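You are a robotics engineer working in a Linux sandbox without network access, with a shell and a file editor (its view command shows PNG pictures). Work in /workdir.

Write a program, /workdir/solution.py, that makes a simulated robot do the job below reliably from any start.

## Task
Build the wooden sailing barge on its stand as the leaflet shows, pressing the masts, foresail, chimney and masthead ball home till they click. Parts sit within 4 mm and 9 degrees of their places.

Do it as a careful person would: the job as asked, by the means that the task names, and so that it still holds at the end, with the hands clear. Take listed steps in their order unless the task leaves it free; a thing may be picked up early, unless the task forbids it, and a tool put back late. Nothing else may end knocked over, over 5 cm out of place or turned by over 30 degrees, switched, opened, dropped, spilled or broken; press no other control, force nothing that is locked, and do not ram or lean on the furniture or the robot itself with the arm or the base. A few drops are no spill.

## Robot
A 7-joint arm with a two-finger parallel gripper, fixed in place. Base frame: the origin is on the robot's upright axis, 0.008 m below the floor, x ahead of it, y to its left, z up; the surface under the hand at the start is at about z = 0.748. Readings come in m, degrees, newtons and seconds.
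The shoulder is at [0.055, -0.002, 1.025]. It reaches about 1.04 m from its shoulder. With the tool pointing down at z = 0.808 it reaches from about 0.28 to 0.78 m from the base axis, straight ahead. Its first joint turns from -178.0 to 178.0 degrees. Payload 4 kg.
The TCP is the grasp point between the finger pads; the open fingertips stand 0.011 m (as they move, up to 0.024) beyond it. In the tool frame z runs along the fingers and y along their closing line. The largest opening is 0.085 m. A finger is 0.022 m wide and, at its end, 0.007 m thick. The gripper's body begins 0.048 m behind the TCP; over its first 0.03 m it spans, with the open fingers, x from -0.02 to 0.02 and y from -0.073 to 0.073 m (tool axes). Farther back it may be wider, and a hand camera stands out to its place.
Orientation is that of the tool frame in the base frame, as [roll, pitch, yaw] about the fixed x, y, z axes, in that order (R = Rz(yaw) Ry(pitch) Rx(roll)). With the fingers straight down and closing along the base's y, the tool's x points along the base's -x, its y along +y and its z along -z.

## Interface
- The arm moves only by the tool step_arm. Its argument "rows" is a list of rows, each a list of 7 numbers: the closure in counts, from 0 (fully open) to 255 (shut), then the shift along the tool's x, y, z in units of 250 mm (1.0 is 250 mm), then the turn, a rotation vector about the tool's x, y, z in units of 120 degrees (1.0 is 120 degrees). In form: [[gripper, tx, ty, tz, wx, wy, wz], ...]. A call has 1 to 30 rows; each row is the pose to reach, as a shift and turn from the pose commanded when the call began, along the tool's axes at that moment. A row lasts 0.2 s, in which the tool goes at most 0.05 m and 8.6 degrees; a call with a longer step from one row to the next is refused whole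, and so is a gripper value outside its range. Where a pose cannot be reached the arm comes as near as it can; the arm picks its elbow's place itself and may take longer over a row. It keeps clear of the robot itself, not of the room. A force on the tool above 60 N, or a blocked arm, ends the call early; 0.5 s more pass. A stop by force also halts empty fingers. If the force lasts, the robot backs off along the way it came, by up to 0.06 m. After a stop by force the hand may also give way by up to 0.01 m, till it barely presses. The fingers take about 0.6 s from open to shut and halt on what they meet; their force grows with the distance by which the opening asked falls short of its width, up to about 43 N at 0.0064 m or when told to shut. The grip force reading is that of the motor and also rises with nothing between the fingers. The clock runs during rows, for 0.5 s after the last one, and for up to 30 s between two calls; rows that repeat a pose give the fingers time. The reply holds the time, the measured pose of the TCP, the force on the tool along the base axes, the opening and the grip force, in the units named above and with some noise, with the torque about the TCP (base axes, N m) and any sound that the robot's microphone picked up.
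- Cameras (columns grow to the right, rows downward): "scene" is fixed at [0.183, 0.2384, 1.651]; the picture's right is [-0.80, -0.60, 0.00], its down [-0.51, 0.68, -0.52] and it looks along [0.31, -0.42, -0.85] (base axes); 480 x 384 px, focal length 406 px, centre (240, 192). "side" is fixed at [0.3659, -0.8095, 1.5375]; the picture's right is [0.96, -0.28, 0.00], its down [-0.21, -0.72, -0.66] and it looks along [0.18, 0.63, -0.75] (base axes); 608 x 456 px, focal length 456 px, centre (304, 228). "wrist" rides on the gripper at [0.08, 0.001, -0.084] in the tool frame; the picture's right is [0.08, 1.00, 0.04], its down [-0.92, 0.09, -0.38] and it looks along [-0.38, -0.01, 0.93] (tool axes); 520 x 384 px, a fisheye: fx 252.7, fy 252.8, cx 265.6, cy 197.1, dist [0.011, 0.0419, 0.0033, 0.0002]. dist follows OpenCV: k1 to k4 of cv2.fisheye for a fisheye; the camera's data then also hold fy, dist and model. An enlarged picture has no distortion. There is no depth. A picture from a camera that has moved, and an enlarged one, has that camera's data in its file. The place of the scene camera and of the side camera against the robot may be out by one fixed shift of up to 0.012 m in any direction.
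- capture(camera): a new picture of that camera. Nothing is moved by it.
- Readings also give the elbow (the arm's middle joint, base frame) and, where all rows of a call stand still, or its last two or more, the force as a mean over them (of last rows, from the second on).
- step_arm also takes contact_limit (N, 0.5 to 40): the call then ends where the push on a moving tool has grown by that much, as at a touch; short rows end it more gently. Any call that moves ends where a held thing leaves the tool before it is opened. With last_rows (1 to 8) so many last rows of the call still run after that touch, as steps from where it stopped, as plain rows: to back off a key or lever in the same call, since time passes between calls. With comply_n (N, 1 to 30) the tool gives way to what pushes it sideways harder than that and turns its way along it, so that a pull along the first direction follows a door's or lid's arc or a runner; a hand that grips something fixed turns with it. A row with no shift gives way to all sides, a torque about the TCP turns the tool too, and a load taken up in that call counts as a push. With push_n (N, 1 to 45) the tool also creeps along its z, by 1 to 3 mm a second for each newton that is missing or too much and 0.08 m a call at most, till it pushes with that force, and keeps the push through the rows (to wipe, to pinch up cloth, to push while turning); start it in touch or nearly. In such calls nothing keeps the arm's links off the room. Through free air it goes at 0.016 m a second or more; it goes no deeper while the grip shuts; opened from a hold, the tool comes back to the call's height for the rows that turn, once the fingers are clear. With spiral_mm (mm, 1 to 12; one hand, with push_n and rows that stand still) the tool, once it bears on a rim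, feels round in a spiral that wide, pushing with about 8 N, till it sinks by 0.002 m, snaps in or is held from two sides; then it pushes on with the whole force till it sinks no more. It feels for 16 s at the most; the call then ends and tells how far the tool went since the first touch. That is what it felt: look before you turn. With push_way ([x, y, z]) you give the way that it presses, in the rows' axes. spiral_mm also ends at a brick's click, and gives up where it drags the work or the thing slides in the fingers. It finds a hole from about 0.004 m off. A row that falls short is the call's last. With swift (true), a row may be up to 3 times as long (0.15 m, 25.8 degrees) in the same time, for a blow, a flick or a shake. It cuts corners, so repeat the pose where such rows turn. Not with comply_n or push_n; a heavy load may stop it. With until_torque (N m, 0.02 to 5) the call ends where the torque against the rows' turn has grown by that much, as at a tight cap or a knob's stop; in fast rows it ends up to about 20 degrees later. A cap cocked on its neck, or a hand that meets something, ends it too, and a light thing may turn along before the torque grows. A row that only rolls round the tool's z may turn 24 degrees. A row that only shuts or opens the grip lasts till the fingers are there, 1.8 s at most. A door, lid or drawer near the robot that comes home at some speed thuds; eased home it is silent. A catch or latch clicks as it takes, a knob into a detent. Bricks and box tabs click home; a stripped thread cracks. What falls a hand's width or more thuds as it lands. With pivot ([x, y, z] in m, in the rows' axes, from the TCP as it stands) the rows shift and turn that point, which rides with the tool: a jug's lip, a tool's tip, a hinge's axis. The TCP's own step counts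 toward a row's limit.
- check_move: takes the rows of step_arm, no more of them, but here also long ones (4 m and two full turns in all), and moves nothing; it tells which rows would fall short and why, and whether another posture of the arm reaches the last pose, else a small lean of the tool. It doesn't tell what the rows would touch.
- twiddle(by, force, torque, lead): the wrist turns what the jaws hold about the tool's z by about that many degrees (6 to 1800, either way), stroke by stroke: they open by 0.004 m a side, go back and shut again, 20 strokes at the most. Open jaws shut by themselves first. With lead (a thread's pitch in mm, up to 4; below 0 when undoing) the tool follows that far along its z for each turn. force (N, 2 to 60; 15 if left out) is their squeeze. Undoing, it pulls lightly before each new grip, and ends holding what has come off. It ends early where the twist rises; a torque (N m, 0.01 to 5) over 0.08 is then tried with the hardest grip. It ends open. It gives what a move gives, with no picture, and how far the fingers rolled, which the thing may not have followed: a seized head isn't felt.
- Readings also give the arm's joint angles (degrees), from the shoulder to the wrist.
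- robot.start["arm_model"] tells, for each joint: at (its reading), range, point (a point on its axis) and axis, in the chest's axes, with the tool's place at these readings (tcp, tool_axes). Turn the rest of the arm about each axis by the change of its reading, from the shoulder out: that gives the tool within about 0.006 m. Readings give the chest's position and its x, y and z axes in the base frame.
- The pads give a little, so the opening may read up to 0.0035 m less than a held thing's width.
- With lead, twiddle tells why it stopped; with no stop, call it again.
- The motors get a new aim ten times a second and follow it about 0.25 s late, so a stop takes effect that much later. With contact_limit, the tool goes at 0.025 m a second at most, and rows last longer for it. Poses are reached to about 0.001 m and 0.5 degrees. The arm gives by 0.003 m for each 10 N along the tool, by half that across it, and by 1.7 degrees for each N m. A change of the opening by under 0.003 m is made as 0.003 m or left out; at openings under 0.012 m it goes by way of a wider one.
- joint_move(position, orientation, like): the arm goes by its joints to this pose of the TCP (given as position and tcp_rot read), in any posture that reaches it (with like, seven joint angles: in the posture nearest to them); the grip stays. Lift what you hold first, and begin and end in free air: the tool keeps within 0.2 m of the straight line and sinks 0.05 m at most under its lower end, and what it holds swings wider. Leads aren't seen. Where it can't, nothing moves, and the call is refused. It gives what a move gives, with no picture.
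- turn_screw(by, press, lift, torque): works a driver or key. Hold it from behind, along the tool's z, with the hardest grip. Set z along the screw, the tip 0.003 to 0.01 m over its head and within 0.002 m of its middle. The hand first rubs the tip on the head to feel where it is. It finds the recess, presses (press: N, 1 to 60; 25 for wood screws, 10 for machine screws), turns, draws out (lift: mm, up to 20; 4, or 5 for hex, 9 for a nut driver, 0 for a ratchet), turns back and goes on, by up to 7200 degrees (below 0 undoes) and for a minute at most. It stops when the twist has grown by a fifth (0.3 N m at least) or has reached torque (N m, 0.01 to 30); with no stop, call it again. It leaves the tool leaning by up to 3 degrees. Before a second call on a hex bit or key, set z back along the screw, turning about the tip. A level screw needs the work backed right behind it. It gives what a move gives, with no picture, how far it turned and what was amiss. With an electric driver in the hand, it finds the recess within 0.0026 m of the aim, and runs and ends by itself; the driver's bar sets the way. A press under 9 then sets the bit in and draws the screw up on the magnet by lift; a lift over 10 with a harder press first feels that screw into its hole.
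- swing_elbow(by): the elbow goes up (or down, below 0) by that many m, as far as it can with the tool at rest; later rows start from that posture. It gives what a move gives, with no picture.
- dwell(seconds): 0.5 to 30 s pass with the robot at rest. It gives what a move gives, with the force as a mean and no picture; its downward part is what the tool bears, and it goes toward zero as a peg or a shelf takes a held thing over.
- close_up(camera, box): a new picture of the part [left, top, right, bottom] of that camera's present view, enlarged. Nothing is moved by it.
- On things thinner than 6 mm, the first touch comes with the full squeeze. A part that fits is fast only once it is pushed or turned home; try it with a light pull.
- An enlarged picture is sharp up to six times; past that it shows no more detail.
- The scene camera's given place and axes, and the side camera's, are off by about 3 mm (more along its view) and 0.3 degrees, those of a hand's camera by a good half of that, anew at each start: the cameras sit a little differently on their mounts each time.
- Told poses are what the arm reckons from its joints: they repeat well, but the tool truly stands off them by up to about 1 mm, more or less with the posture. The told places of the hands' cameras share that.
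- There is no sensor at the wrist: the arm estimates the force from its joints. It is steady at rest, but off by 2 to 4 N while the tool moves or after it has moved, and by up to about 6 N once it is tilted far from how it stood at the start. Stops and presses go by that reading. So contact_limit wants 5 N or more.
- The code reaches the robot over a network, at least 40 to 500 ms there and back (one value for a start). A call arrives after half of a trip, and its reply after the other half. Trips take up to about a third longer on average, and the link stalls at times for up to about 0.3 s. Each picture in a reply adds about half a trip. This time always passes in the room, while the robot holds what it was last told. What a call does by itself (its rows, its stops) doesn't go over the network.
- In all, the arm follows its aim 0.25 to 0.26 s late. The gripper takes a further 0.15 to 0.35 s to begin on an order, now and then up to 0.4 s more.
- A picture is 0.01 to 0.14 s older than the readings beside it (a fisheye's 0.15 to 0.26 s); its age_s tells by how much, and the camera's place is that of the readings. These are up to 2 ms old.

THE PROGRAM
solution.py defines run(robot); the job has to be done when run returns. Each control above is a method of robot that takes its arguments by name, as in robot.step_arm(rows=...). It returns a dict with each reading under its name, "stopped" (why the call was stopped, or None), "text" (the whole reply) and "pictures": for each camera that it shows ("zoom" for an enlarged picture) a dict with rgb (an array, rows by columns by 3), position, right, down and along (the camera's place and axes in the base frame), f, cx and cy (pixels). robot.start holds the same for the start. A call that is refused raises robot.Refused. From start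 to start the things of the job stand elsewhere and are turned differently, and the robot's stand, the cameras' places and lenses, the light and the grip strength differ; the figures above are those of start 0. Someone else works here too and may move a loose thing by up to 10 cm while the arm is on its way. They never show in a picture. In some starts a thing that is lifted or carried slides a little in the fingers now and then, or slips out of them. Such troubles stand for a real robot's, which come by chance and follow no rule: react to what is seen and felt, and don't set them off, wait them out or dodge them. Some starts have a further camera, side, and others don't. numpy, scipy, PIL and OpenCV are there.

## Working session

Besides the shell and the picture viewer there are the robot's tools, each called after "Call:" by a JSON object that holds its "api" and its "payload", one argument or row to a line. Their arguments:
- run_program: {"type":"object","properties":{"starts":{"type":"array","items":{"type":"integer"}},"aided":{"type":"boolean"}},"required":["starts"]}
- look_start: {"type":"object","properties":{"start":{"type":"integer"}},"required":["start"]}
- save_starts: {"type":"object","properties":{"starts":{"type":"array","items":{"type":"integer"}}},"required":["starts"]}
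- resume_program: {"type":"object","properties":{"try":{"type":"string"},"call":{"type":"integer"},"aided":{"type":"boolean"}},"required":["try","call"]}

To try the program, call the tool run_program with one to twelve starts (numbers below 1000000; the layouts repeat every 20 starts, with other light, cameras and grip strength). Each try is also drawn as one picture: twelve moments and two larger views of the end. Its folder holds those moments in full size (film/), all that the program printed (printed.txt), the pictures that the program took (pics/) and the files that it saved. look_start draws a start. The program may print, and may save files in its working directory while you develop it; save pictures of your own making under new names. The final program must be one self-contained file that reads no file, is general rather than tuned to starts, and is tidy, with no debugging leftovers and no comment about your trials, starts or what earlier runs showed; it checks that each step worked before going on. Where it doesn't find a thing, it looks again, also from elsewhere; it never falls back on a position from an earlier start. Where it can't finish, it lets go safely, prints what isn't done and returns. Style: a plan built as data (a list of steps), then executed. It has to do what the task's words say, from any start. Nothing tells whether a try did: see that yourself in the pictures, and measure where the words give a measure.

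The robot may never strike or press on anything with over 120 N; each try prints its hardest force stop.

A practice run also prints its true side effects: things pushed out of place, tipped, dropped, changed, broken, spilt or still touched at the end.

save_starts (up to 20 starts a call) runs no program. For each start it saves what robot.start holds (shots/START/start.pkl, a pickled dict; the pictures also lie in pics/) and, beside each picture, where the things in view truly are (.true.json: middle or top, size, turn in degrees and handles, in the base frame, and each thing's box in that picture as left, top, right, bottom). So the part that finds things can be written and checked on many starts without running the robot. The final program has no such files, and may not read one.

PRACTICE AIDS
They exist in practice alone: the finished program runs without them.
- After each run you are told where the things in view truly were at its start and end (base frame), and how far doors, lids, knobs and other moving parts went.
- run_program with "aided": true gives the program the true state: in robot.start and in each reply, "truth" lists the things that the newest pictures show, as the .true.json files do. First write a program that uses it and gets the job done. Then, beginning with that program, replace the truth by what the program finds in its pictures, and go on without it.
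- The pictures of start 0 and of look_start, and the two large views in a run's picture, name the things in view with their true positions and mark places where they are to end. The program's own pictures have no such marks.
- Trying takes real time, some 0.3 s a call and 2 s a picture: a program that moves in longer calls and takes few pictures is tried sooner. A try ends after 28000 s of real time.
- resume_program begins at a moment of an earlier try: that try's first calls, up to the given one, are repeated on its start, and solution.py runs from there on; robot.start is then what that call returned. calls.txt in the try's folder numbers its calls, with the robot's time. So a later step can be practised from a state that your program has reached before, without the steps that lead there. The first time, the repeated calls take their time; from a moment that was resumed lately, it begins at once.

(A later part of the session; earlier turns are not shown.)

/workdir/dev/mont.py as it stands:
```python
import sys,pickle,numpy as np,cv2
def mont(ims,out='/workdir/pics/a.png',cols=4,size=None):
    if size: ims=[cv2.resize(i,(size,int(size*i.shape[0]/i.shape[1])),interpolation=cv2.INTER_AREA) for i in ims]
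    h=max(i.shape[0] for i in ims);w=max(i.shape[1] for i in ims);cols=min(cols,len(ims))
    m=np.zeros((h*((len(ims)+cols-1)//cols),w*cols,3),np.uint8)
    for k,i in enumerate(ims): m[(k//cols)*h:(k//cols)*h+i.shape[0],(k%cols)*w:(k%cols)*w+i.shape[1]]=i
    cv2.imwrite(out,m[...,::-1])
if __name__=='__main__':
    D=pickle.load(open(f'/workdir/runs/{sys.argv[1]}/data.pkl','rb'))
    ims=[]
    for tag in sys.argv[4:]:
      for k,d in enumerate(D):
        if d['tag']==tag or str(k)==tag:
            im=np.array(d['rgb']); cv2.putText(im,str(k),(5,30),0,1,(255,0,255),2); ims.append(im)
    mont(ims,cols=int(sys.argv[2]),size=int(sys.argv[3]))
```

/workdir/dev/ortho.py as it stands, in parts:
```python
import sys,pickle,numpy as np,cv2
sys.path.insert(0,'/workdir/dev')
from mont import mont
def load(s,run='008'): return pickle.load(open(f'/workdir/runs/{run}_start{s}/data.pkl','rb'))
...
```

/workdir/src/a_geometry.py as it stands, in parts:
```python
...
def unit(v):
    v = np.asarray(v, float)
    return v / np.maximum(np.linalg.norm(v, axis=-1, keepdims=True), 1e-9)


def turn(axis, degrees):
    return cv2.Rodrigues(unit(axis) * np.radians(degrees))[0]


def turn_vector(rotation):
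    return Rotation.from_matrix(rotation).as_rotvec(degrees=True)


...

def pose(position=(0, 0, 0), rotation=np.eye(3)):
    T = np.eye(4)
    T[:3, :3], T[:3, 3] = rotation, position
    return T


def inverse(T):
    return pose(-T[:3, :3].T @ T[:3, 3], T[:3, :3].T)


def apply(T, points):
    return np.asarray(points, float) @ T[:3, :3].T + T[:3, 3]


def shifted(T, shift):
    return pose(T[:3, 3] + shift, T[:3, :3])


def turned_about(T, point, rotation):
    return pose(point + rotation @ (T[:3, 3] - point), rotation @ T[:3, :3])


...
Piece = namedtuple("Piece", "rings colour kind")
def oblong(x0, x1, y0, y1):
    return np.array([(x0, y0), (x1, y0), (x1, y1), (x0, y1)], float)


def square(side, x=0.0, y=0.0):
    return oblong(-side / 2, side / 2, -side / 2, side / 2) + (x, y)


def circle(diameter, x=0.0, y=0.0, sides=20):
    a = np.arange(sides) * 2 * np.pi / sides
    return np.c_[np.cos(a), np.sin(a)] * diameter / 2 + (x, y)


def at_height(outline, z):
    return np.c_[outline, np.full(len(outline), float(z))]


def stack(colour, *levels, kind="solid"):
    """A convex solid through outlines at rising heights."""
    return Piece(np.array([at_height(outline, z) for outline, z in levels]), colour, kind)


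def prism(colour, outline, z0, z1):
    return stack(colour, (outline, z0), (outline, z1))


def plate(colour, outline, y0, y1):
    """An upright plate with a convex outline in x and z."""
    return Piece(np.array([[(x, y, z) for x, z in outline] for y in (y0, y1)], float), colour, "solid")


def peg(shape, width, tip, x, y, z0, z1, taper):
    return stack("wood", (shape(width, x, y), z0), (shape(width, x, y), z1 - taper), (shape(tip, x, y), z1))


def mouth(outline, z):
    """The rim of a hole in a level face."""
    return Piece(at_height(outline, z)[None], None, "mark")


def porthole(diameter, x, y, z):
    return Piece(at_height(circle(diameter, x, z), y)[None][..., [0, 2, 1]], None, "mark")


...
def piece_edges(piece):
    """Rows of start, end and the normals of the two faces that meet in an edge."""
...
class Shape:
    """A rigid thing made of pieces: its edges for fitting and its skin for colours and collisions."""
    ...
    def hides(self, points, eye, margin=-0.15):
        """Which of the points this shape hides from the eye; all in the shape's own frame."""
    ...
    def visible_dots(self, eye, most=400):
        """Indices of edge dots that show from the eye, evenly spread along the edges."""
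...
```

View /workdir/pics/a.png

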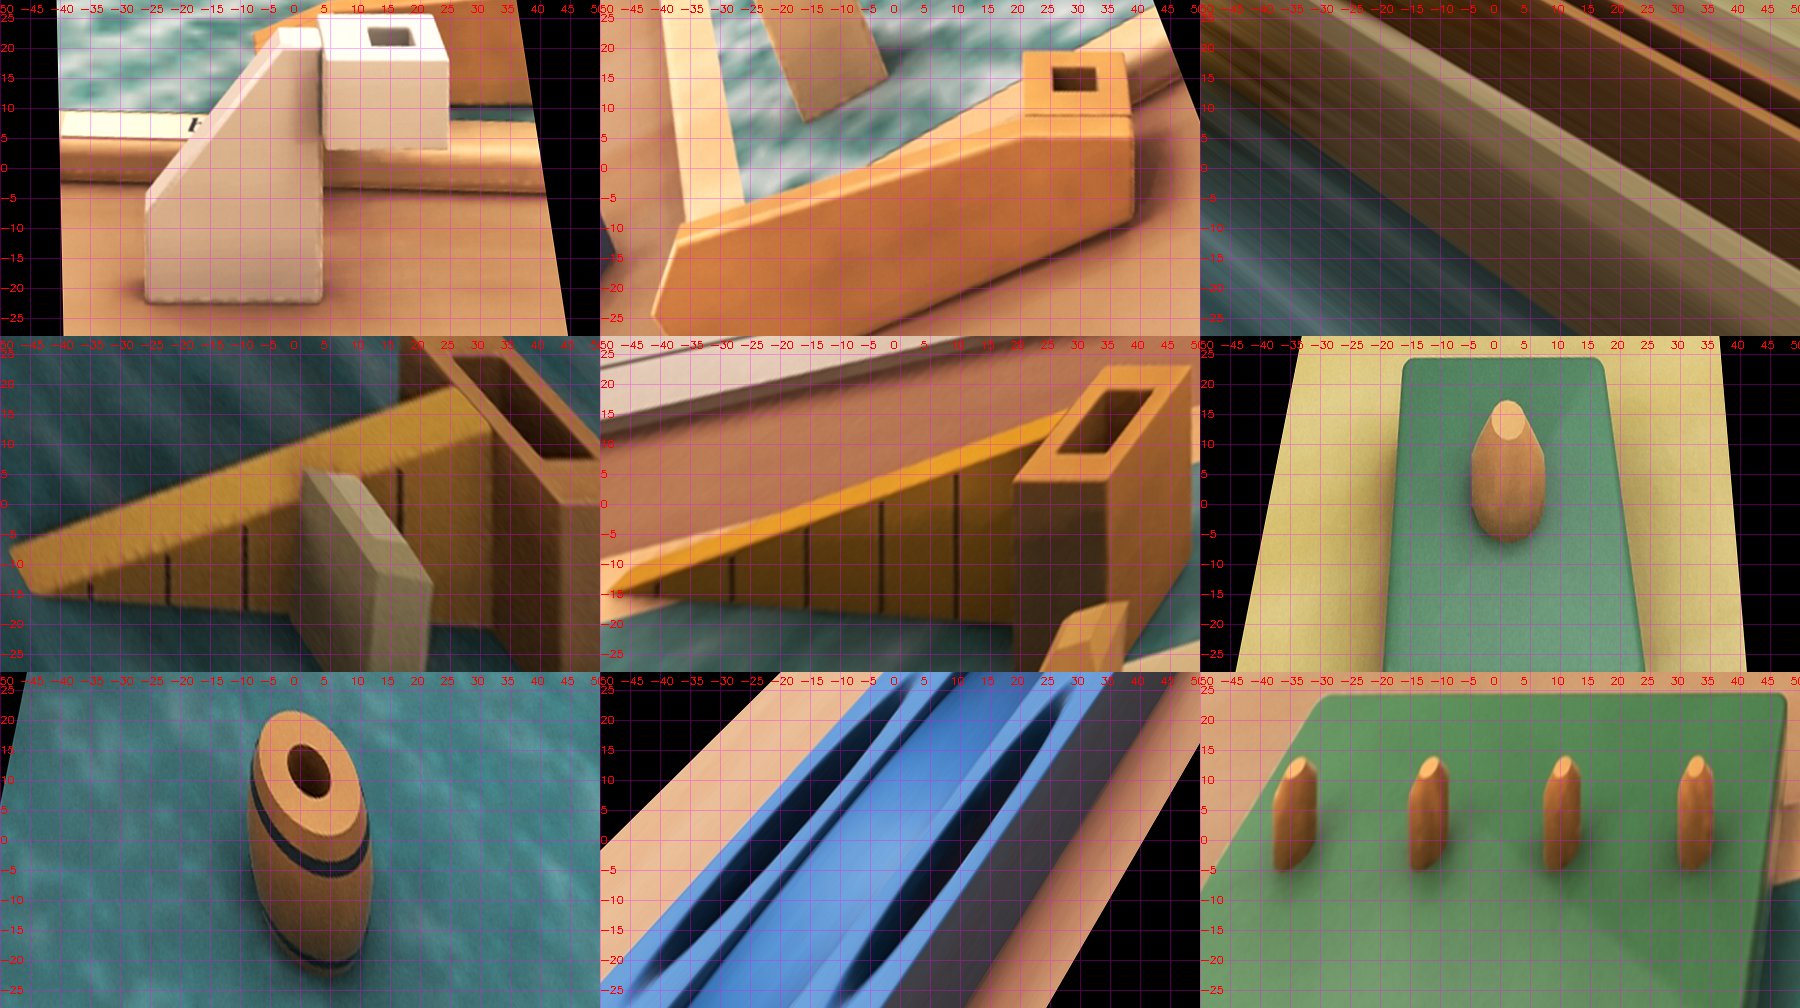

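```bash
cd /workdir; cat > src/c_vision.py <<'EOF'
# ---------------------------------------------------------------- pictures and edge fitting

Match = namedtuple("Match", "index normal offset strength rising miss")


class View:
    """An undistorted picture, with the camera's pose and the tool's pose when it was taken."""

    def __init__(self, picture, tool, mount=np.eye(4)):
        axes = np.array([picture["right"], picture["down"], picture["along"]], float).T
        self.told = pose(np.array(picture["position"]) * 1000, Rotation.from_matrix(axes).as_matrix())
        self.tool = tool
        self.remount(mount)
        self.f = picture["f"]
        self.centre = np.array([picture["cx"], picture["cy"]]) - 0.5
        self.rgb = np.asarray(picture["rgb"])
        self.size = np.array(self.rgb.shape[1::-1])
        self.smooth = cv2.GaussianBlur(self.rgb.astype(np.float32), (0, 0), 1.0)
        self.covered = np.zeros(self.rgb.shape[:2], np.uint8)

    def remount(self, mount):
        """Corrects the camera's told pose by a small motion in the tool's frame."""
        self.camera = self.tool @ mount @ inverse(self.tool) @ self.told
        self.eye = self.camera[:3, 3]

    def project(self, points):
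        local = (points - self.eye) @ self.camera[:3, :3]
        return local[..., :2] / np.maximum(local[..., 2:], 5.0) * self.f + self.centre

    def rays(self, pixels):
        flat = (np.asarray(pixels, float) - self.centre) / self.f
        return unit(np.concatenate([flat, np.ones_like(flat[..., :1])], -1) @ self.camera[:3, :3].T)

    def on_level(self, pixels, z):
        rays = self.rays(pixels)
        return self.eye + rays * (z - self.eye[2]) / np.minimum(rays[..., 2:], -0.02)

    def zoom_at(self, point):
        """Pixels per millimetre at a point."""
        return self.f / max((point - self.eye) @ self.camera[:3, 2], 5.0)

    def shows(self, pixels, border=4):
        inside = ((pixels > border) & (pixels < self.size - 1 - border)).all(-1)
        return inside & (self.pick(self.covered, pixels) == 0)

    def pick(self, image, pixels):
        at = np.clip(np.rint(pixels).astype(int), 0, self.size - 1)
        return image[at[..., 1], at[..., 0]]

    def paint(self, mask, solids, grow=0):
        for corners in solids:
            outline = cv2.convexHull(np.rint(self.project(corners)).astype(np.int32))
            cv2.fillConvexPoly(mask, outline, 1)
            if grow:
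                cv2.polylines(mask, [outline], True, 1, 2 * int(grow) + 1)
        return mask


def match_edges(shape, T, view, reach, most=400, blockers=()):
    """Looks across each visible model edge, up to reach mm, for the likeliest edge in the picture."""
    index = shape.visible_dots(apply(inverse(T), view.eye), most)
    points = apply(T, shape.dots[index])
    keep = view.shows(view.project(points))
    for other, at in blockers:
        keep[keep] = ~other.hides(apply(inverse(at), points[keep]), apply(inverse(at), view.eye))
    index, points = index[keep], points[keep]
    if len(index) < 5:
        return None
    pixels = view.project(points)
    along = unit(view.project(points + 0.1 * shape.tangents[index] @ T[:3, :3].T) - pixels)
    normal = along[:, ::-1] * (1, -1)
    span = int(np.clip(reach * view.zoom_at(points.mean(0)), 3, 40))
    steps = np.arange(-span - 2, span + 3)
    grid = (pixels[:, None, None] + steps[:, None] * normal[:, None, None]
            + np.array([-2, 0, 2])[:, None, None] * along[:, None, None]).astype(np.float32)
    strips = cv2.remap(view.smooth, grid.reshape(len(index), -1, 2), None, cv2.INTER_LINEAR,
                       borderMode=cv2.BORDER_REPLICATE).reshape(len(index), 3, -1, 3)
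    profile = strips.mean(1)
    change = (profile[:, 2:] - profile[:, :-2]) / 2
    across = np.linalg.norm(change, axis=2)
    aslant = np.linalg.norm(strips[:, 2, 2:-2] - strips[:, 0, 2:-2], axis=2) / 4
    middle = across[:, 1:-1]
    peak = (middle >= across[:, :-2]) & (middle >= across[:, 2:]) & (aslant < 0.45 * middle + 0.3)
    merit = np.where(peak, middle / (middle + 6.0), 0) * np.exp(-0.8 * (steps[2:-2] / span) ** 2)
    rows, best = np.arange(len(index)), merit.argmax(1)
    before, top, after = (across[rows, best + k] for k in range(3))
    miss = best - span + np.clip((before - after) / (2 * (before - 2 * top + after) - 1e-6), -0.5, 0.5)
    strength = np.where(peak[rows, best] & view.shows(pixels + miss[:, None] * normal), top, 0)
    return Match(index, normal, (pixels * normal).sum(1) + miss, strength,
                 np.sign(change[rows, best].sum(1)), miss)


def edge_errors(shape, T, view, match):
    """The matched dots, their distances from their picture edges, and how those grow as the dots move."""
    points = apply(T, shape.dots[match.index])
    local = (points - view.eye) @ view.camera[:3, :3]
    flat = local[:, :2] / local[:, 2:]
    error = ((flat * view.f + view.centre) * match.normal).sum(1) - match.offset
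    slope = np.c_[match.normal, -(flat * match.normal).sum(1)] * view.f / local[:, 2:]
    return points, error, slope @ view.camera[:3, :3].T


def edge_weights(match, error, tolerance):
    return match.strength ** 2 / (match.strength ** 2 + 6.0) / (1 + (error / tolerance) ** 2) ** 2


def trust(shift, tilt, axes=np.eye(3)):
    """How firmly a pose is known beforehand: spreads in mm and degrees along and about the given axes."""
    weight = np.zeros((6, 6))
    weight[:3, :3] = axes / np.square(np.broadcast_to(shift, 3)) @ axes.T
    weight[3:, 3:] = axes / np.square(np.radians(np.broadcast_to(tilt, 3))) @ axes.T
    return weight


def fit_pose(shape, T, views, prior, reaches=(3.0, 1.5, 0.8), anchor=None, pivot=None, most=300, blockers=()):
    """Moves a shape till its edges lie on those of the pictures; the prior ties it to the anchor pose."""
    anchor = T if anchor is None else anchor
    pivot = shape.middle if pivot is None else pivot
    for reach in reaches:
        matches = [(view, match_edges(shape, T, view, reach, most, blockers)) for view in views]
        for narrowing in (1.0, 0.6, 0.35):
            centre = apply(T, pivot)
            away = np.r_[centre - apply(anchor, pivot), cv2.Rodrigues(T[:3, :3] @ anchor[:3, :3].T)[0].ravel()]
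            matrix, pull = prior.copy(), prior @ away
            for view, match in matches:
                if match is not None:
                    points, error, slope = edge_errors(shape, T, view, match)
                    tolerance = max(1.2, reach * narrowing * view.zoom_at(centre))
                    weight = edge_weights(match, error, tolerance) * min(1, 60 / len(error)) / tolerance
                    rows = np.c_[slope, np.cross(points - centre, slope)]
                    matrix += rows.T * weight @ rows
                    pull += rows.T @ (weight * error)
            step = -np.linalg.solve(matrix, pull)
            T = shifted(turned_about(T, centre, cv2.Rodrigues(step[3:])[0]), step[:3])
    return T


def edge_support(shape, T, views, blockers=()):
    """The share of a shape's visible edges that the pictures bear out."""
    found = []
    for view in views:
        match = match_edges(shape, T, view, 0.6, 300, blockers)
        if match is not None:
            tolerance = max(1.3, 0.45 * view.zoom_at(apply(T, shape.middle)))
            found.append(match.strength ** 2 / (match.strength ** 2 + 3.0) * np.exp(-(match.miss / tolerance) ** 4))
    return float(np.concatenate(found).mean()) if found else 0.0


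EOF
cat > dev/pm.py <<'EOF'
# parametric models for measuring
exec(open('/workdir/src/a_geometry.py').read()); exec(open('/workdir/src/c_vision.py').read())
import inspect,json,os,pickle,sys
sys.path.insert(0,'/workdir/dev')
from mont import mont
from ortho import load
def hull(x0=-167,w0=35,x1=-134,w1=44,x2=-97,w2=48,x3=80,x4=113,w4=42,x5=138,w5=31,x6=158,w6=16,sx=-156,sq=6.5,sqt=3.6,sh=19,stp=2.5,ax=-124,so=16,si=11,soh=19,cx=-89,cy=15,pd=5.5,pt=2.6,ch=20,ptp=4,l0=-58,l1=26,lw=17,lh=7,lc=1.5,lz=3,bx=12,by=38,mx=47,mo=18,mi=13,mh=19,s0=68,s1=98,wx=119,wy=15,wh=18,fx=144):
    half=[(x0,w0),(x1,w1),(x2,w2),(x3,w2),(x4,w4),(x5,w5),(x6,w6),(169,3)]
    deck=np.array([(x,-y) for x,y in half]+half[::-1])
    P=[stack('deck',(deck*[.9,.8],-30),(deck,0)),peg(square,sq,sqt,sx,0,0,sh,stp)]
    for s in (-1,1): P+=[peg(square,sq,sqt,bx,s*by,0,sh,stp),peg(circle,pd,pt,cx,s*cy,0,ch,ptp),peg(circle,pd,pt,wx,s*wy,0,wh,ptp)]
    for x,o,i,h in ((ax,so,si,soh),(mx,mo,mi,mh),(fx,so,si,soh)): P+=[prism('green',square(o,x),0,h),mouth(square(i,x),h)]
    for a,b in ((l0,l1),(s0,s1)): P+=[stack('brown',(oblong(a,b,-lw,lw),0),(oblong(a,b,-lw,lw),lh-lz),(oblong(a+lc,b-lc,lc-lw,lw-lc),lh))]
    return P
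def rudder(a=-11.5,b=8.5,w=8.5,h=15,hole=7.2,f0=-12,f1=-18.5,f2=-41,z0=-29,z1=-13,z2=15,t=3.2):
    return [prism('white',oblong(a,b,-w,w),0,h),mouth(square(hole),h),mouth(square(hole),0),plate('white',[(f0,z0),(f0,z2),(f1,z2),(f2,z1),(f2,z0)],-t,t)]
def lee(s,a=8.7,w=8.5,w1=10.7,h=15,hole=7.2,y0=11,y1=16,zt=15,x1=-9,x2=-63,z2=-3,x3=-66.5,z3=-15,x4=-58,z4=-27,z5=0.5):
    return [prism('wood',oblong(-a,a,*sorted((-s*w,s*w1))),0,h),mouth(square(hole),h),mouth(square(hole),0),plate('wood',[(a,zt),(x1,zt),(x2,z2),(x3,z3),(x4,z4),(a,z5)],s*y0,s*y1)]
def cabin(a=19,b=25,h=20,hole=6.6,cy=15,pd=5.5,pt=2.6,ph=31,ptp=4,wd=8,wx=9.5,wz=11):
    return [prism('white',oblong(-a,a,-b,b),0,h),peg(circle,pd,pt,0,0,h,ph,ptp)]+[mouth(circle(hole,0,s*cy),z) for s in (-1,1) for z in (0,h)]+[porthole(wd,s*wx,t*b,wz) for s in (-1,1) for t in (-1,1)]
def longh(a=45.5,b=21,h=14,pd=5.5,pt=2.6,ph=28.5,ptp=4,pitch=22):
    return [prism('green',oblong(-a,a,-b,b),0,h)]+[peg(circle,pd,pt,k*pitch,0,h,ph,ptp) for k in (-1.5,-.5,.5,1.5)]
def shorth(a=19,b=21,h=14,pd=12,pt=5.5,ph=28,ptp=7):
    return [prism('green',oblong(-a,a,-b,b),0,h),peg(circle,pd,pt,0,0,h,ph,ptp)]
def windlass(a=8.5,y0=8,y1=22,h=19,hole=6.6,cy=15,dd=13,dz=11):
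    return [prism('blue',oblong(-a,a,y0,y1),0,h),prism('blue',oblong(-a,a,-y1,-y0),0,h),plate('blue',circle(dd,0,dz),-y0,y0)]+[mouth(circle(hole,0,s*cy),z) for s in (-1,1) for z in (0,h)]
def barrel(d0=16,d1=18.2,d2=19,h=23,hole=6.6):
    return [stack('wood',*[(circle(d),z*h) for d,z in ((d0,0),(d1,.25),(d2,.5),(d1,.75),(d0,1))]),mouth(circle(hole),0),mouth(circle(hole),h)]
def chimney(d0=13.6,d1=16,z=22,h=26,hole=6.4):
    return [prism('black',circle(d0),0,z),prism('black',circle(d1),z,h),mouth(circle(hole),0),mouth(circle(hole),h)]
def buoy(R=12,r=5.2,rz=5.2):
    return [Piece(np.array([at_height(circle(2*(R+r*np.cos(a)),sides=24),rz+rz*np.sin(a)) for a in np.linspace(0,2*np.pi,17)]),'buoy','ring')]
def topsail(a=15,h=33,hole=9.2,z1=31,x2=-82,z2=7,z0=1,t=1.6):
    return [prism('wood',square(a),0,h),mouth(square(hole),h),mouth(square(hole),0),plate('ochre',[(-a/2,z1),(x2,z2),(-a/2,z0)],-t,t)]
def mainm(a=10,z1=124,c=15,z2=127,b=8,z3=161,bt=6,bz=2,pd=5.5,pt=2.6,ptp=4,s0=45,s1=122,x2=-84,s2=129,x3=-106.5,s3=43,t=1.6):
    return [prism('wood',square(a),22,z1),prism('wood',square(c),z1,z2),peg(square,b,bt,0,0,z2,z3,bz),peg(circle,pd,pt,0,0,z3,172,ptp),plate('sail',[(-a/2,s0),(-a/2,s1),(x2,s2),(x3,s3)],-t,t)]
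def smallm(a=7.7,h=100,s0=37,s1=87,x2=-44,x3=-57,s3=35,t=1.6):
    return [prism('wood',square(a),22,h),plate('sail',[(-a/2,s0),(-a/2,s1),(x2,102.6),(x3,s3)],-t,t)]
def fore(a=7.7,s0=33,s1=42,x2=-80,s2=120,x3=-74,s3=35,t=1.6):
    return [prism('wood',square(a),22,44),plate('white',[(-a/2,s0),(-a/2,s1),(x2,s2),(x3,s3)],-t,t)]
def defaults(f):
    d={k:float(p.default) for k,p in inspect.signature(f).parameters.items() if p.default is not p.empty}
    fn=f'/workdir/dev/par_{f.__name__}.json'
    if os.path.exists(fn): d.update({k:v for k,v in json.load(open(fn)).items() if k in d})
    return d
def draw(shape,T,v,im=None,col=(255,0,255),most=900):
    im=v.rgb.copy() if im is None else im
    i=shape.visible_dots(apply(inverse(T),v.eye),most)
    for u in v.project(apply(T,shape.dots[i])): cv2.circle(im,tuple(int(x) for x in np.rint(u*16)),10,col,-1,cv2.LINE_AA,4)
    return im
def joint_fit(f,insts,reaches,free_cal=False,psig=1.5):
    """insts: dict(T,views,scale,args,mount,bloom). Gauss-Newton on shape params + poses + per-view shifts"""
    par=defaults(f); keys=list(par); p0=np.array([par[k] for k in keys]); p=p0.copy()
    for I in insts:
        for v in I['views']: v.sh=np.zeros(3)
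    for reach in reaches:
        cols=len(p); 
        for I in insts: I['c']=cols; cols+=14+3*len(I['views'])
        H=np.zeros((cols,cols)); g=np.zeros(cols); H[:len(p),:len(p)]=np.eye(len(p))/psig**2; g[:len(p)]=(p-p0)/psig**2
        rms=[]
        for I in insts:
            mk=lambda q:f(*I.get('args',()),**dict(zip(keys,q)))
            S=I['shape']=Shape(mk(p),I['scale'],0.5); c=I['c']; T=I['T']
            dE=np.array([(np.concatenate([piece_edges(x) for x in mk(p+0.01*e)])[:,:2]*I['scale']-S.edges[:,:2])/0.01 for e in np.eye(len(p))])
            tl=I.get('tilt',20)
            pri=np.r_[[1/400]*3,[1/np.radians(tl)**2]*2,1/np.radians(20)**2,1/(0.03 if free_cal and not I.get('ref') else 1e-6)**2,[1/(2.0 if free_cal else 1e-5)**2]*3,[1/np.radians(.2 if free_cal else 1e-5)**2]*3,1/(1 if free_cal else 1e-4)**2,[1/0.4**2]*(3*len(I['views']))]
            idx=np.arange(c,c+len(pri)); H[idx,idx]+=pri
            if free_cal: g[c+7:c+13]+=pri[7:13]*I['mv']
            for k,v in enumerate(I['views']):
                g[c+14+3*k:c+17+3*k]+=v.sh/0.4**2
                m=match_edges(S,T,v,reach,3000 if free_cal else 500)
                if m is None: continue
                pts,e,sl=edge_errors(S,T,v,m); e=e-I['bloom']*m.rising
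                tol=max(1.2,reach*0.5*v.zoom_at(pts.mean(0))); w=edge_weights(m,e,tol)*0.2/tol
                J=np.zeros((len(e),cols)); ei=S.edge_of[m.index]; sh=S.share[m.index]
                J[:,:len(p)]=np.einsum('pnk,nk->np',dE[:,ei,0]*(1-sh)+dE[:,ei,1]*sh,sl@T[:3,:3])
                Rt=v.tool[:3,:3]
                J[:,c:c+14]=np.c_[sl,np.cross(pts-T[:3,3],sl),(sl*(pts-T[:3,3])).sum(1),-sl@Rt,-np.cross(pts-v.eye,sl)@Rt,-m.rising]
                J[:,c+14+3*k:c+17+3*k]=-sl
                H+=J.T*w@J; g+=J.T@(w*e); rms.append(np.median(abs(e[m.strength>2])))
        d=-np.linalg.solve(H,g); p+=d[:len(p)]
        for I in insts:
            c=I['c']; I['T']=shifted(turned_about(I['T'],I['T'][:3,3],cv2.Rodrigues(d[c+3:c+6])[0]),d[c:c+3]); I['scale']*=1+d[c+6]; I['mv']=I['mv']+d[c+7:c+13]; I['bloom']+=d[c+13]
            for k,v in enumerate(I['views']):
                v.sh+=d[c+14+3*k:c+17+3*k]; setm(v,I['mv']); v.camera[:3,3]+=v.sh
    sig=np.sqrt(np.diag(np.linalg.inv(H)))
    print(f.__name__,'med err %.2f'%np.median(rms),' '.join(f'{k}={x:.2f}'+('?' if s>0.3 else '') for k,x,s in zip(keys,p,sig)))
    return dict(zip(keys,p))
def setm(v,mv):
    v.remount(shifted(turned_about(np.eye(4),(inverse(v.tool)@v.told)[:3,3],cv2.Rodrigues(np.array(mv[3:]))[0]),mv[:3]))
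def mkview(d,mv=np.zeros(6)):
    v=View(d,pose(d['tp'],d['tR'])); setm(v,mv); v.d=d; return v
EOF
cat > dev/fit_hull.py <<'EOF'
from pm import *
np.set_printoptions(precision=2,suppress=True,linewidth=200)
insts=[]
for s in (0,2,8,1):
    D=load(s); tr={t['name']:t for t in json.load(open(f'/workdir/shots/{s}/pics/000_scene.true.json'))['things']}
    a,b=(np.array(tr[n]['centre'])*1000 for n in ('main mast','small mast')); sc=np.linalg.norm((a-b)[:2])/519.08
    R=turn(Z,np.degrees(np.arctan2(*(a-b)[1::-1]))); o=(a+b)/2+R@np.array([12.2,-77.6,-21.5])*sc
    V=[mkview(d) for d in D if d['tag'] in ('hull','aft','mid','bow')]
    T=fit_pose(Shape(hull(**defaults(hull)),sc),pose(o,R),V,trust(10,(.01,.01,3)),(6,4,3),most=1500)
    insts.append(dict(T=T,views=V,scale=sc,mv=np.zeros(6),bloom=0,ref=s==0,tilt=.001,s=s)); print(s,sc,tr['main mast']['size'])
insts[0]['scale']=1
par=joint_fit(hull,insts,[3,3,2,2,1.5,1.5,1,1,.7,.7,.5,.5],True)
json.dump(par,open('/workdir/dev/par_hull.json','w'))
for I in insts: print(I['s'],I['T'][:3,3],turn_vector(I['T'][:3,:3]),I['scale'].__round__(4),I['mv'][:3],np.degrees(I['mv'][3:]),round(I['bloom'],2),'sh',np.std([v.sh for v in I['views']],0))
pickle.dump({I['s']:{k:I[k] for k in ('T','scale','mv','bloom')} for I in insts},open('/workdir/dev/cal.pkl','wb'))
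I=insts[0]; mont([draw(I['shape'],I['T'],v,most=2000) for v in I['views'][:4]+I['views'][-4:]],cols=4,size=460)
EOF
cd dev; time python3 fit_hull.py
```

```text
0 0.9999962025438807 [0.114, 0.015, 0.172]
2 0.984916444233416 [0.113, 0.015, 0.17]
8 1.0313445953860039 [0.118, 0.016, 0.178]
1 1.0219981926964163 [0.117, 0.016, 0.176]
hull med err 0.17 x0=-166.06? w0=34.49 x1=-132.45? w1=44.08 x2=-94.17? w2=47.96 x3=78.24 x4=111.75 w4=42.18 x5=137.63 w5=30.67 x6=157.01? w6=16.09 sx=-155.39 sq=6.77 sqt=3.28 sh=19.22 stp=2.83 ax=-122.81 so=16.00 si=10.84 soh=17.30 cx=-88.35 cy=15.30 pd=5.62 pt=2.47 ch=19.24 ptp=3.72 l0=-58.08 l1=24.95 lw=16.64 lh=6.01 lc=0.45 lz=1.99 bx=11.14 by=38.29 mx=45.63 mo=17.91 mi=12.75 mh=17.28 s0=67.20 s1=96.75 wx=118.37 wy=15.30 wh=17.29 fx=143.27
0 [ 674.23 -192.82  806.98] [  0.    0.  -88.9] 1.0 [ 0.18 -1.81 -2.17] [-0.05 -0.1  -0.09] -0.02 sh [0.12 0.56 0.25]
2 [635.48   2.99 796.05] [  0.     0.   -88.26] 0.9814 [-0.07 -1.09 -1.68] [-0.01 -0.   -0.21] 0.12 sh [0.1  0.15 0.19]
8 [ 739.64 -140.53  791.78] [  0.     0.   -94.16] 1.0271 [-1.71  0.03 -1.38] [ 0.05 -0.06  0.19] 0.09 sh [0.19 0.15 0.21]
1 [ 733.33 -105.23  794.75] [ -0.    -0.   -92.53] 1.0251 [-0.91 -1.63  2.02] [-0.14  0.78 -0.1 ] 0.06 sh [0.5  0.55 0.57]
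real	0m25.360s
user	0m47.782s
sys	0m0.645s
```

View /workdir/pics/a.png

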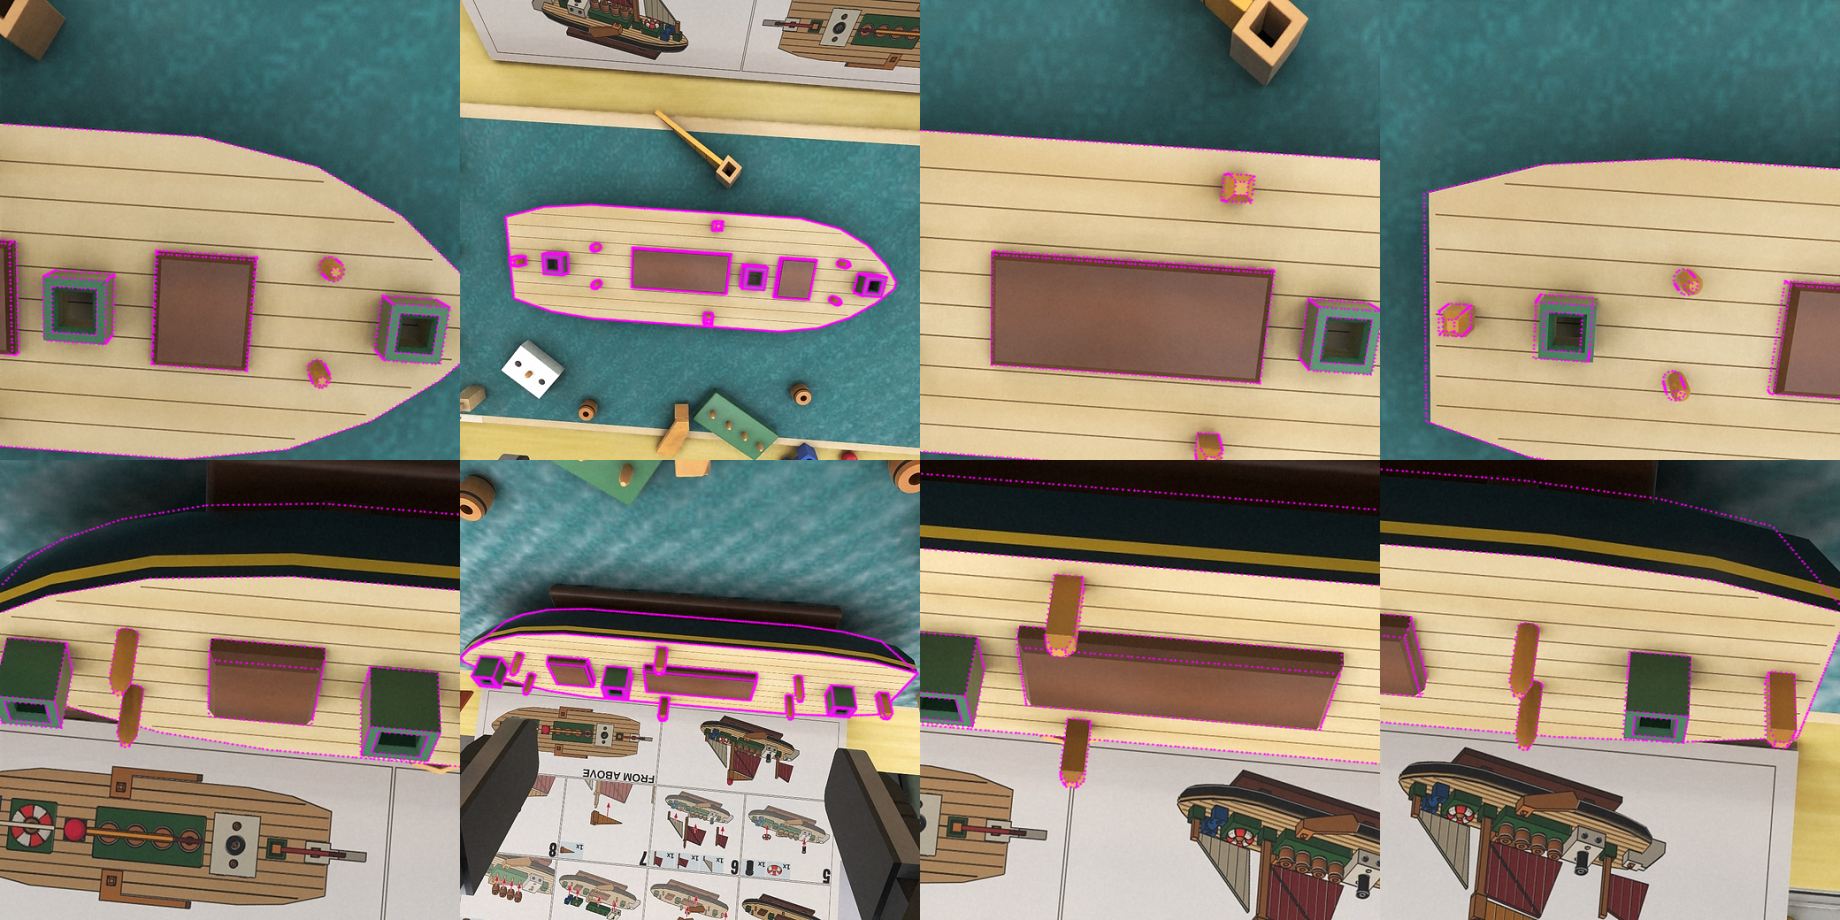

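```bash
cd /workdir/dev; export OPENBLAS_NUM_THREADS=1; python3 - <<'EOF'
import json
p=json.load(open('par_hull.json')); p.update(lh=7.6,lz=3.3,lc=1.7); json.dump(p,open('par_hull.json','w'))
EOF
sed -i 's/\[12.2,-77.6,-21.5\]/[10.2,-76.4,-18]/; s/\[3,3,2,2,1.5,1.5,1,1,.7,.7,.5,.5\]/[4,4,4,3,3,3,2,2,1.5,1.5,1,1,.7,.7,.5,.5,.5],True,0.1/; s/True,0.1,True/True,0.05/' fit_hull.py; python3 fit_hull.py
cat > fit_parts.py <<'EOF'
from pm import *
np.set_printoptions(precision=2,suppress=True,linewidth=200)
cal=pickle.load(open('cal.pkl','rb')); D={s:load(s) for s in cal}
tags={'rudder':(rudder,),'leeboard':(lee,),'deck cabin':(cabin,),'long hatch cover':(longh,),'short hatch cover':(shorth,),'windlass':(windlass,),'barrel':(barrel,),'stove chimney':(chimney,),'lifebuoy':(buoy,),'topsail':(topsail,),'main mast':(mainm,'mtop','mfoot','fore'),'small mast':(smallm,),'fore':(fore,'main mast')}
ims=[]; res={}
for tag,(f,*more) in tags.items():
    if len(sys.argv)>1 and f.__name__ not in sys.argv: continue
    insts=[]
    for s,c in cal.items():
        for pt in {tuple(d['pt']) for d in D[s] if d['tag']==tag}:
            V=[mkview(d,c['mv']) for d in D[s] if (d['tag']==tag and tuple(d['pt'])==pt) or d['tag'] in more]
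            t=min(V[0].d['truth'],key=lambda t:np.linalg.norm(np.array(t['centre'])*1000-pt))
            best=(0,)
            for args in ([(1,),(-1,)] if f is lee else [()]):
                S=Shape(f(*args,**defaults(f)),c['scale'])
                if f in (mainm,smallm,fore):
                    H=[c['T']@pose(np.array({mainm:(296,77,-49.5),smallm:(-247,77,-49.5),fore:(296,-9,-49.5)}[f])*c['scale'],turn(Y,-2))]
                else:
                    Rs=[turn(Z,t['yaw'])@turn(a,t['tilt']) for a in ([X] if t['tilt']==0 else [X,-X,Y,-Y])]
                    if f is lee and 23<t['tilt']<40: Rs=[turn(Z,t['yaw'])@turn(X,a)@turn(Y,22) for a in (-20,20)]
                    if f in (chimney,barrel) and t['tilt']>45: Rs=[turn(Z,a)@turn(X,88) for a in range(0,360,20)]
                    H=[pose(np.array(pt)-R@S.middle,R) for R in Rs]
                for T in H:
                    T=fit_pose(S,T,V,trust(5,10),(6,5,4,3,2,2,1)); q=edge_support(S,T,V)
                    if q>best[0]: best=(q,T,args)
            insts.append(dict(T=best[1],args=best[2],views=V,scale=c['scale'],mv=c['mv'].copy(),bloom=c['bloom'],s=s))
    par=joint_fit(f,insts,[2.5,2,2,1.5,1.5,1,1,.7,.7,.5,.5],psig=0.5)
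    json.dump(par,open(f'par_{f.__name__}.json','w'))
    print('   support',[round(edge_support(I['shape'],I['T'],I['views']),2) for I in insts],'low',np.array([(apply(I['T'],I['shape'].corners)[:,2].min()-cal[I['s']]['T'][2,3])/I['scale'] for I in insts]))
    if f in (mainm,smallm,fore): print('   ',[(inverse(cal[I['s']]['T'])@I['T'])[:3,3]/I['scale'] for I in insts])
    res[f.__name__]=[(I['s'],I['T'],I['args']) for I in insts]
    ims+=[draw(I['shape'],I['T'],I['views'][k],most=500) for I,k in ((insts[0],1),(insts[len(insts)//4],-1))]
pickle.dump(res,open('poses.pkl','wb'))
mont(ims,cols=6,size=320)
EOF
time python3 fit_parts.py
```

```text
0 0.9999962025438807 [0.114, 0.015, 0.172]
2 0.984916444233416 [0.113, 0.015, 0.17]
8 1.0313445953860039 [0.118, 0.016, 0.178]
1 1.0219981926964163 [0.117, 0.016, 0.176]
hull med err 0.13 x0=-165.98 w0=34.51 x1=-132.45 w1=44.10 x2=-94.17 w2=47.94 x3=78.24 x4=111.74 w4=42.17 x5=137.62 w5=30.66 x6=157.00 w6=16.08 sx=-155.40 sq=6.78 sqt=3.27 sh=19.22 stp=2.83 ax=-122.83 so=16.00 si=10.85 soh=17.30 cx=-88.36 cy=15.31 pd=5.63 pt=2.47 ch=19.24 ptp=3.72 l0=-58.15 l1=24.96 lw=16.66 lh=6.88 lc=1.92 lz=3.24 bx=11.16 by=38.29 mx=45.63 mo=17.91 mi=12.77 mh=17.31 s0=67.21 s1=96.75 wx=118.38 wy=15.31 wh=17.31 fx=143.28
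0 [ 674.08 -192.74  807.37] [ -0.01  -0.   -88.86] 1.0 [ 0.27 -2.19 -2.48] [-0.05 -0.11 -0.11] 0.02 sh [0.15 0.39 0.21]
2 [635.49   2.98 795.98] [  0.     0.   -88.26] 0.981 [-0.13 -1.04 -1.58] [-0.    0.01 -0.2 ] 0.14 sh [0.11 0.14 0.19]
8 [ 739.65 -140.54  791.68] [  0.     0.   -94.17] 1.0268 [-1.75  0.03 -1.25] [ 0.04 -0.05  0.2 ] 0.11 sh [0.2  0.15 0.23]
1 [ 734.84 -105.02  801.46] [ -0.     0.   -92.58] 1.0179 [ 3.08 -1.51 -2.97] [-0.06  0.11 -0.02] 0.25 sh [0.24 0.47 0.17]
rudder med err 0.36 a=-11.86 b=8.56 w=8.56 h=14.89 hole=7.50 f0=-12.17 f1=-19.08 f2=-41.93 z0=-28.47 z1=-13.89 z2=14.54 t=3.73
   support [0.89, 0.89, 0.89, 0.88] low [-48.72 -57.78 -49.34 -49.57]
lee med err 0.38 a=8.53 w=8.55 w1=10.27 h=14.87 hole=7.56 y0=10.66 y1=16.15 zt=14.58 x1=-8.94 x2=-63.02 z2=-2.51 x3=-66.65 z3=-13.62 x4=-57.52 z4=-26.41 z5=1.91
   support [0.31, 0.82, 0.81, 0.91, 0.89, 0.85, 0.92, 0.88] low [-57.68 -58.08 -49.37 -58.23 -58.12 -58.54 -49.65 -58.06]
cabin med err 0.18 a=19.07 b=24.84 h=20.42 hole=6.94 cy=15.33 pd=5.64 pt=2.54 ph=31.24 ptp=3.64 wd=8.22 wx=9.58 wz=10.82
   support [0.97, 0.95, 0.87, 0.94] low [-48.68 -57.82 -49.1  -49.51]
longh med err 0.34 a=45.62 b=20.76 h=14.98 pd=5.67 pt=2.51 ph=28.70 ptp=3.45 pitch=22.60
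   support [0.88, 0.86, 0.88, 0.87] low [-49.34 -49.68 -49.87 -50.  ]
shorth med err 0.50 a=18.90 b=20.78 h=15.08 pd=12.26 pt=5.57 ph=27.87 ptp=7.25
   support [0.92, 0.85, 0.91, 0.85] low [-57.04 -59.12 -58.34 -50.07]
windlass med err 0.44 a=8.52 y0=8.75 y1=21.90 h=18.82 hole=7.07 cy=15.31 dd=13.37 dz=10.85
   support [0.91, 0.89, 0.9, 0.89] low [-57.81 -58.21 -58.5  -58.32]
barrel med err 0.30 d0=15.82 d1=18.80 d2=19.15 h=23.11 hole=6.82
   support [0.95, 0.92, 0.93, 0.92] low [-49.61 -58.53 -49.98 -58.49]
chimney med err 0.54 d0=13.47 d1=16.35 z=22.16 h=26.04 hole=6.54
   support [0.85, 0.82, 0.77, 0.8] low [-58.39 -58.99 -50.41 -58.89]
buoy med err 0.36 R=12.22 r=5.31 rz=5.29
   support [0.87, 0.89, 0.87, 0.76] low [-58.21 -58.56 -49.85 -49.71]
topsail med err 0.20 a=15.13 h=33.03 hole=8.52 z1=32.98 x2=-81.79 z2=6.44 z0=1.08 t=1.82
   support [0.72, 0.7, 0.89, 0.89] low [-49.96 -49.6  -49.42 -49.31]
mainm med err 0.50 a=9.09 z1=124.56 c=15.08 z2=127.35 b=7.75 z3=161.17 bt=6.09 bz=1.91? pd=5.75 pt=2.60? ptp=3.95? s0=44.56 s1=121.78 x2=-83.40 s2=129.05 x3=-106.37? s3=42.46 t=1.80
   support [0.44, 0.43, 0.39, 0.41] low [-26.86 -26.73 -27.13 -26.45]
    [array([292.36,  76.01, -48.76]), array([297.05,  77.34, -48.56]), array([294.24,  75.86, -48.95]), array([293.63,  77.14, -48.3 ])]
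smallm med err 0.63 a=7.13 h=99.99 s0=37.01 s1=87.39 x2=-43.80 x3=-57.45 s3=34.40 t=1.88
   support [0.45, 0.52, 0.44, 0.37] low [-26.75 -26.4  -24.88 -27.74]
    [array([-248.32,   74.57,  -48.51]), array([-249.44,   76.3 ,  -48.29]), array([-243.58,   71.99,  -46.76]), array([-248.85,   74.81,  -49.57])]
fore med err 0.14 a=7.67 s0=33.45 s1=43.29 x2=-81.35 s2=121.61 x3=-74.52 s3=35.33 t=1.82
   support [0.85, 0.83, 0.83, 0.83] low [-28.64 -28.04 -28.43 -28.32]
    [array([301.6 , -10.23, -50.59]), array([303.15,  -9.58, -49.95]), array([302.79, -10.21, -50.35]), array([302.85,  -8.94, -50.24])]
real	0m29.955s
user	0m29.463s
sys	0m0.256s
```

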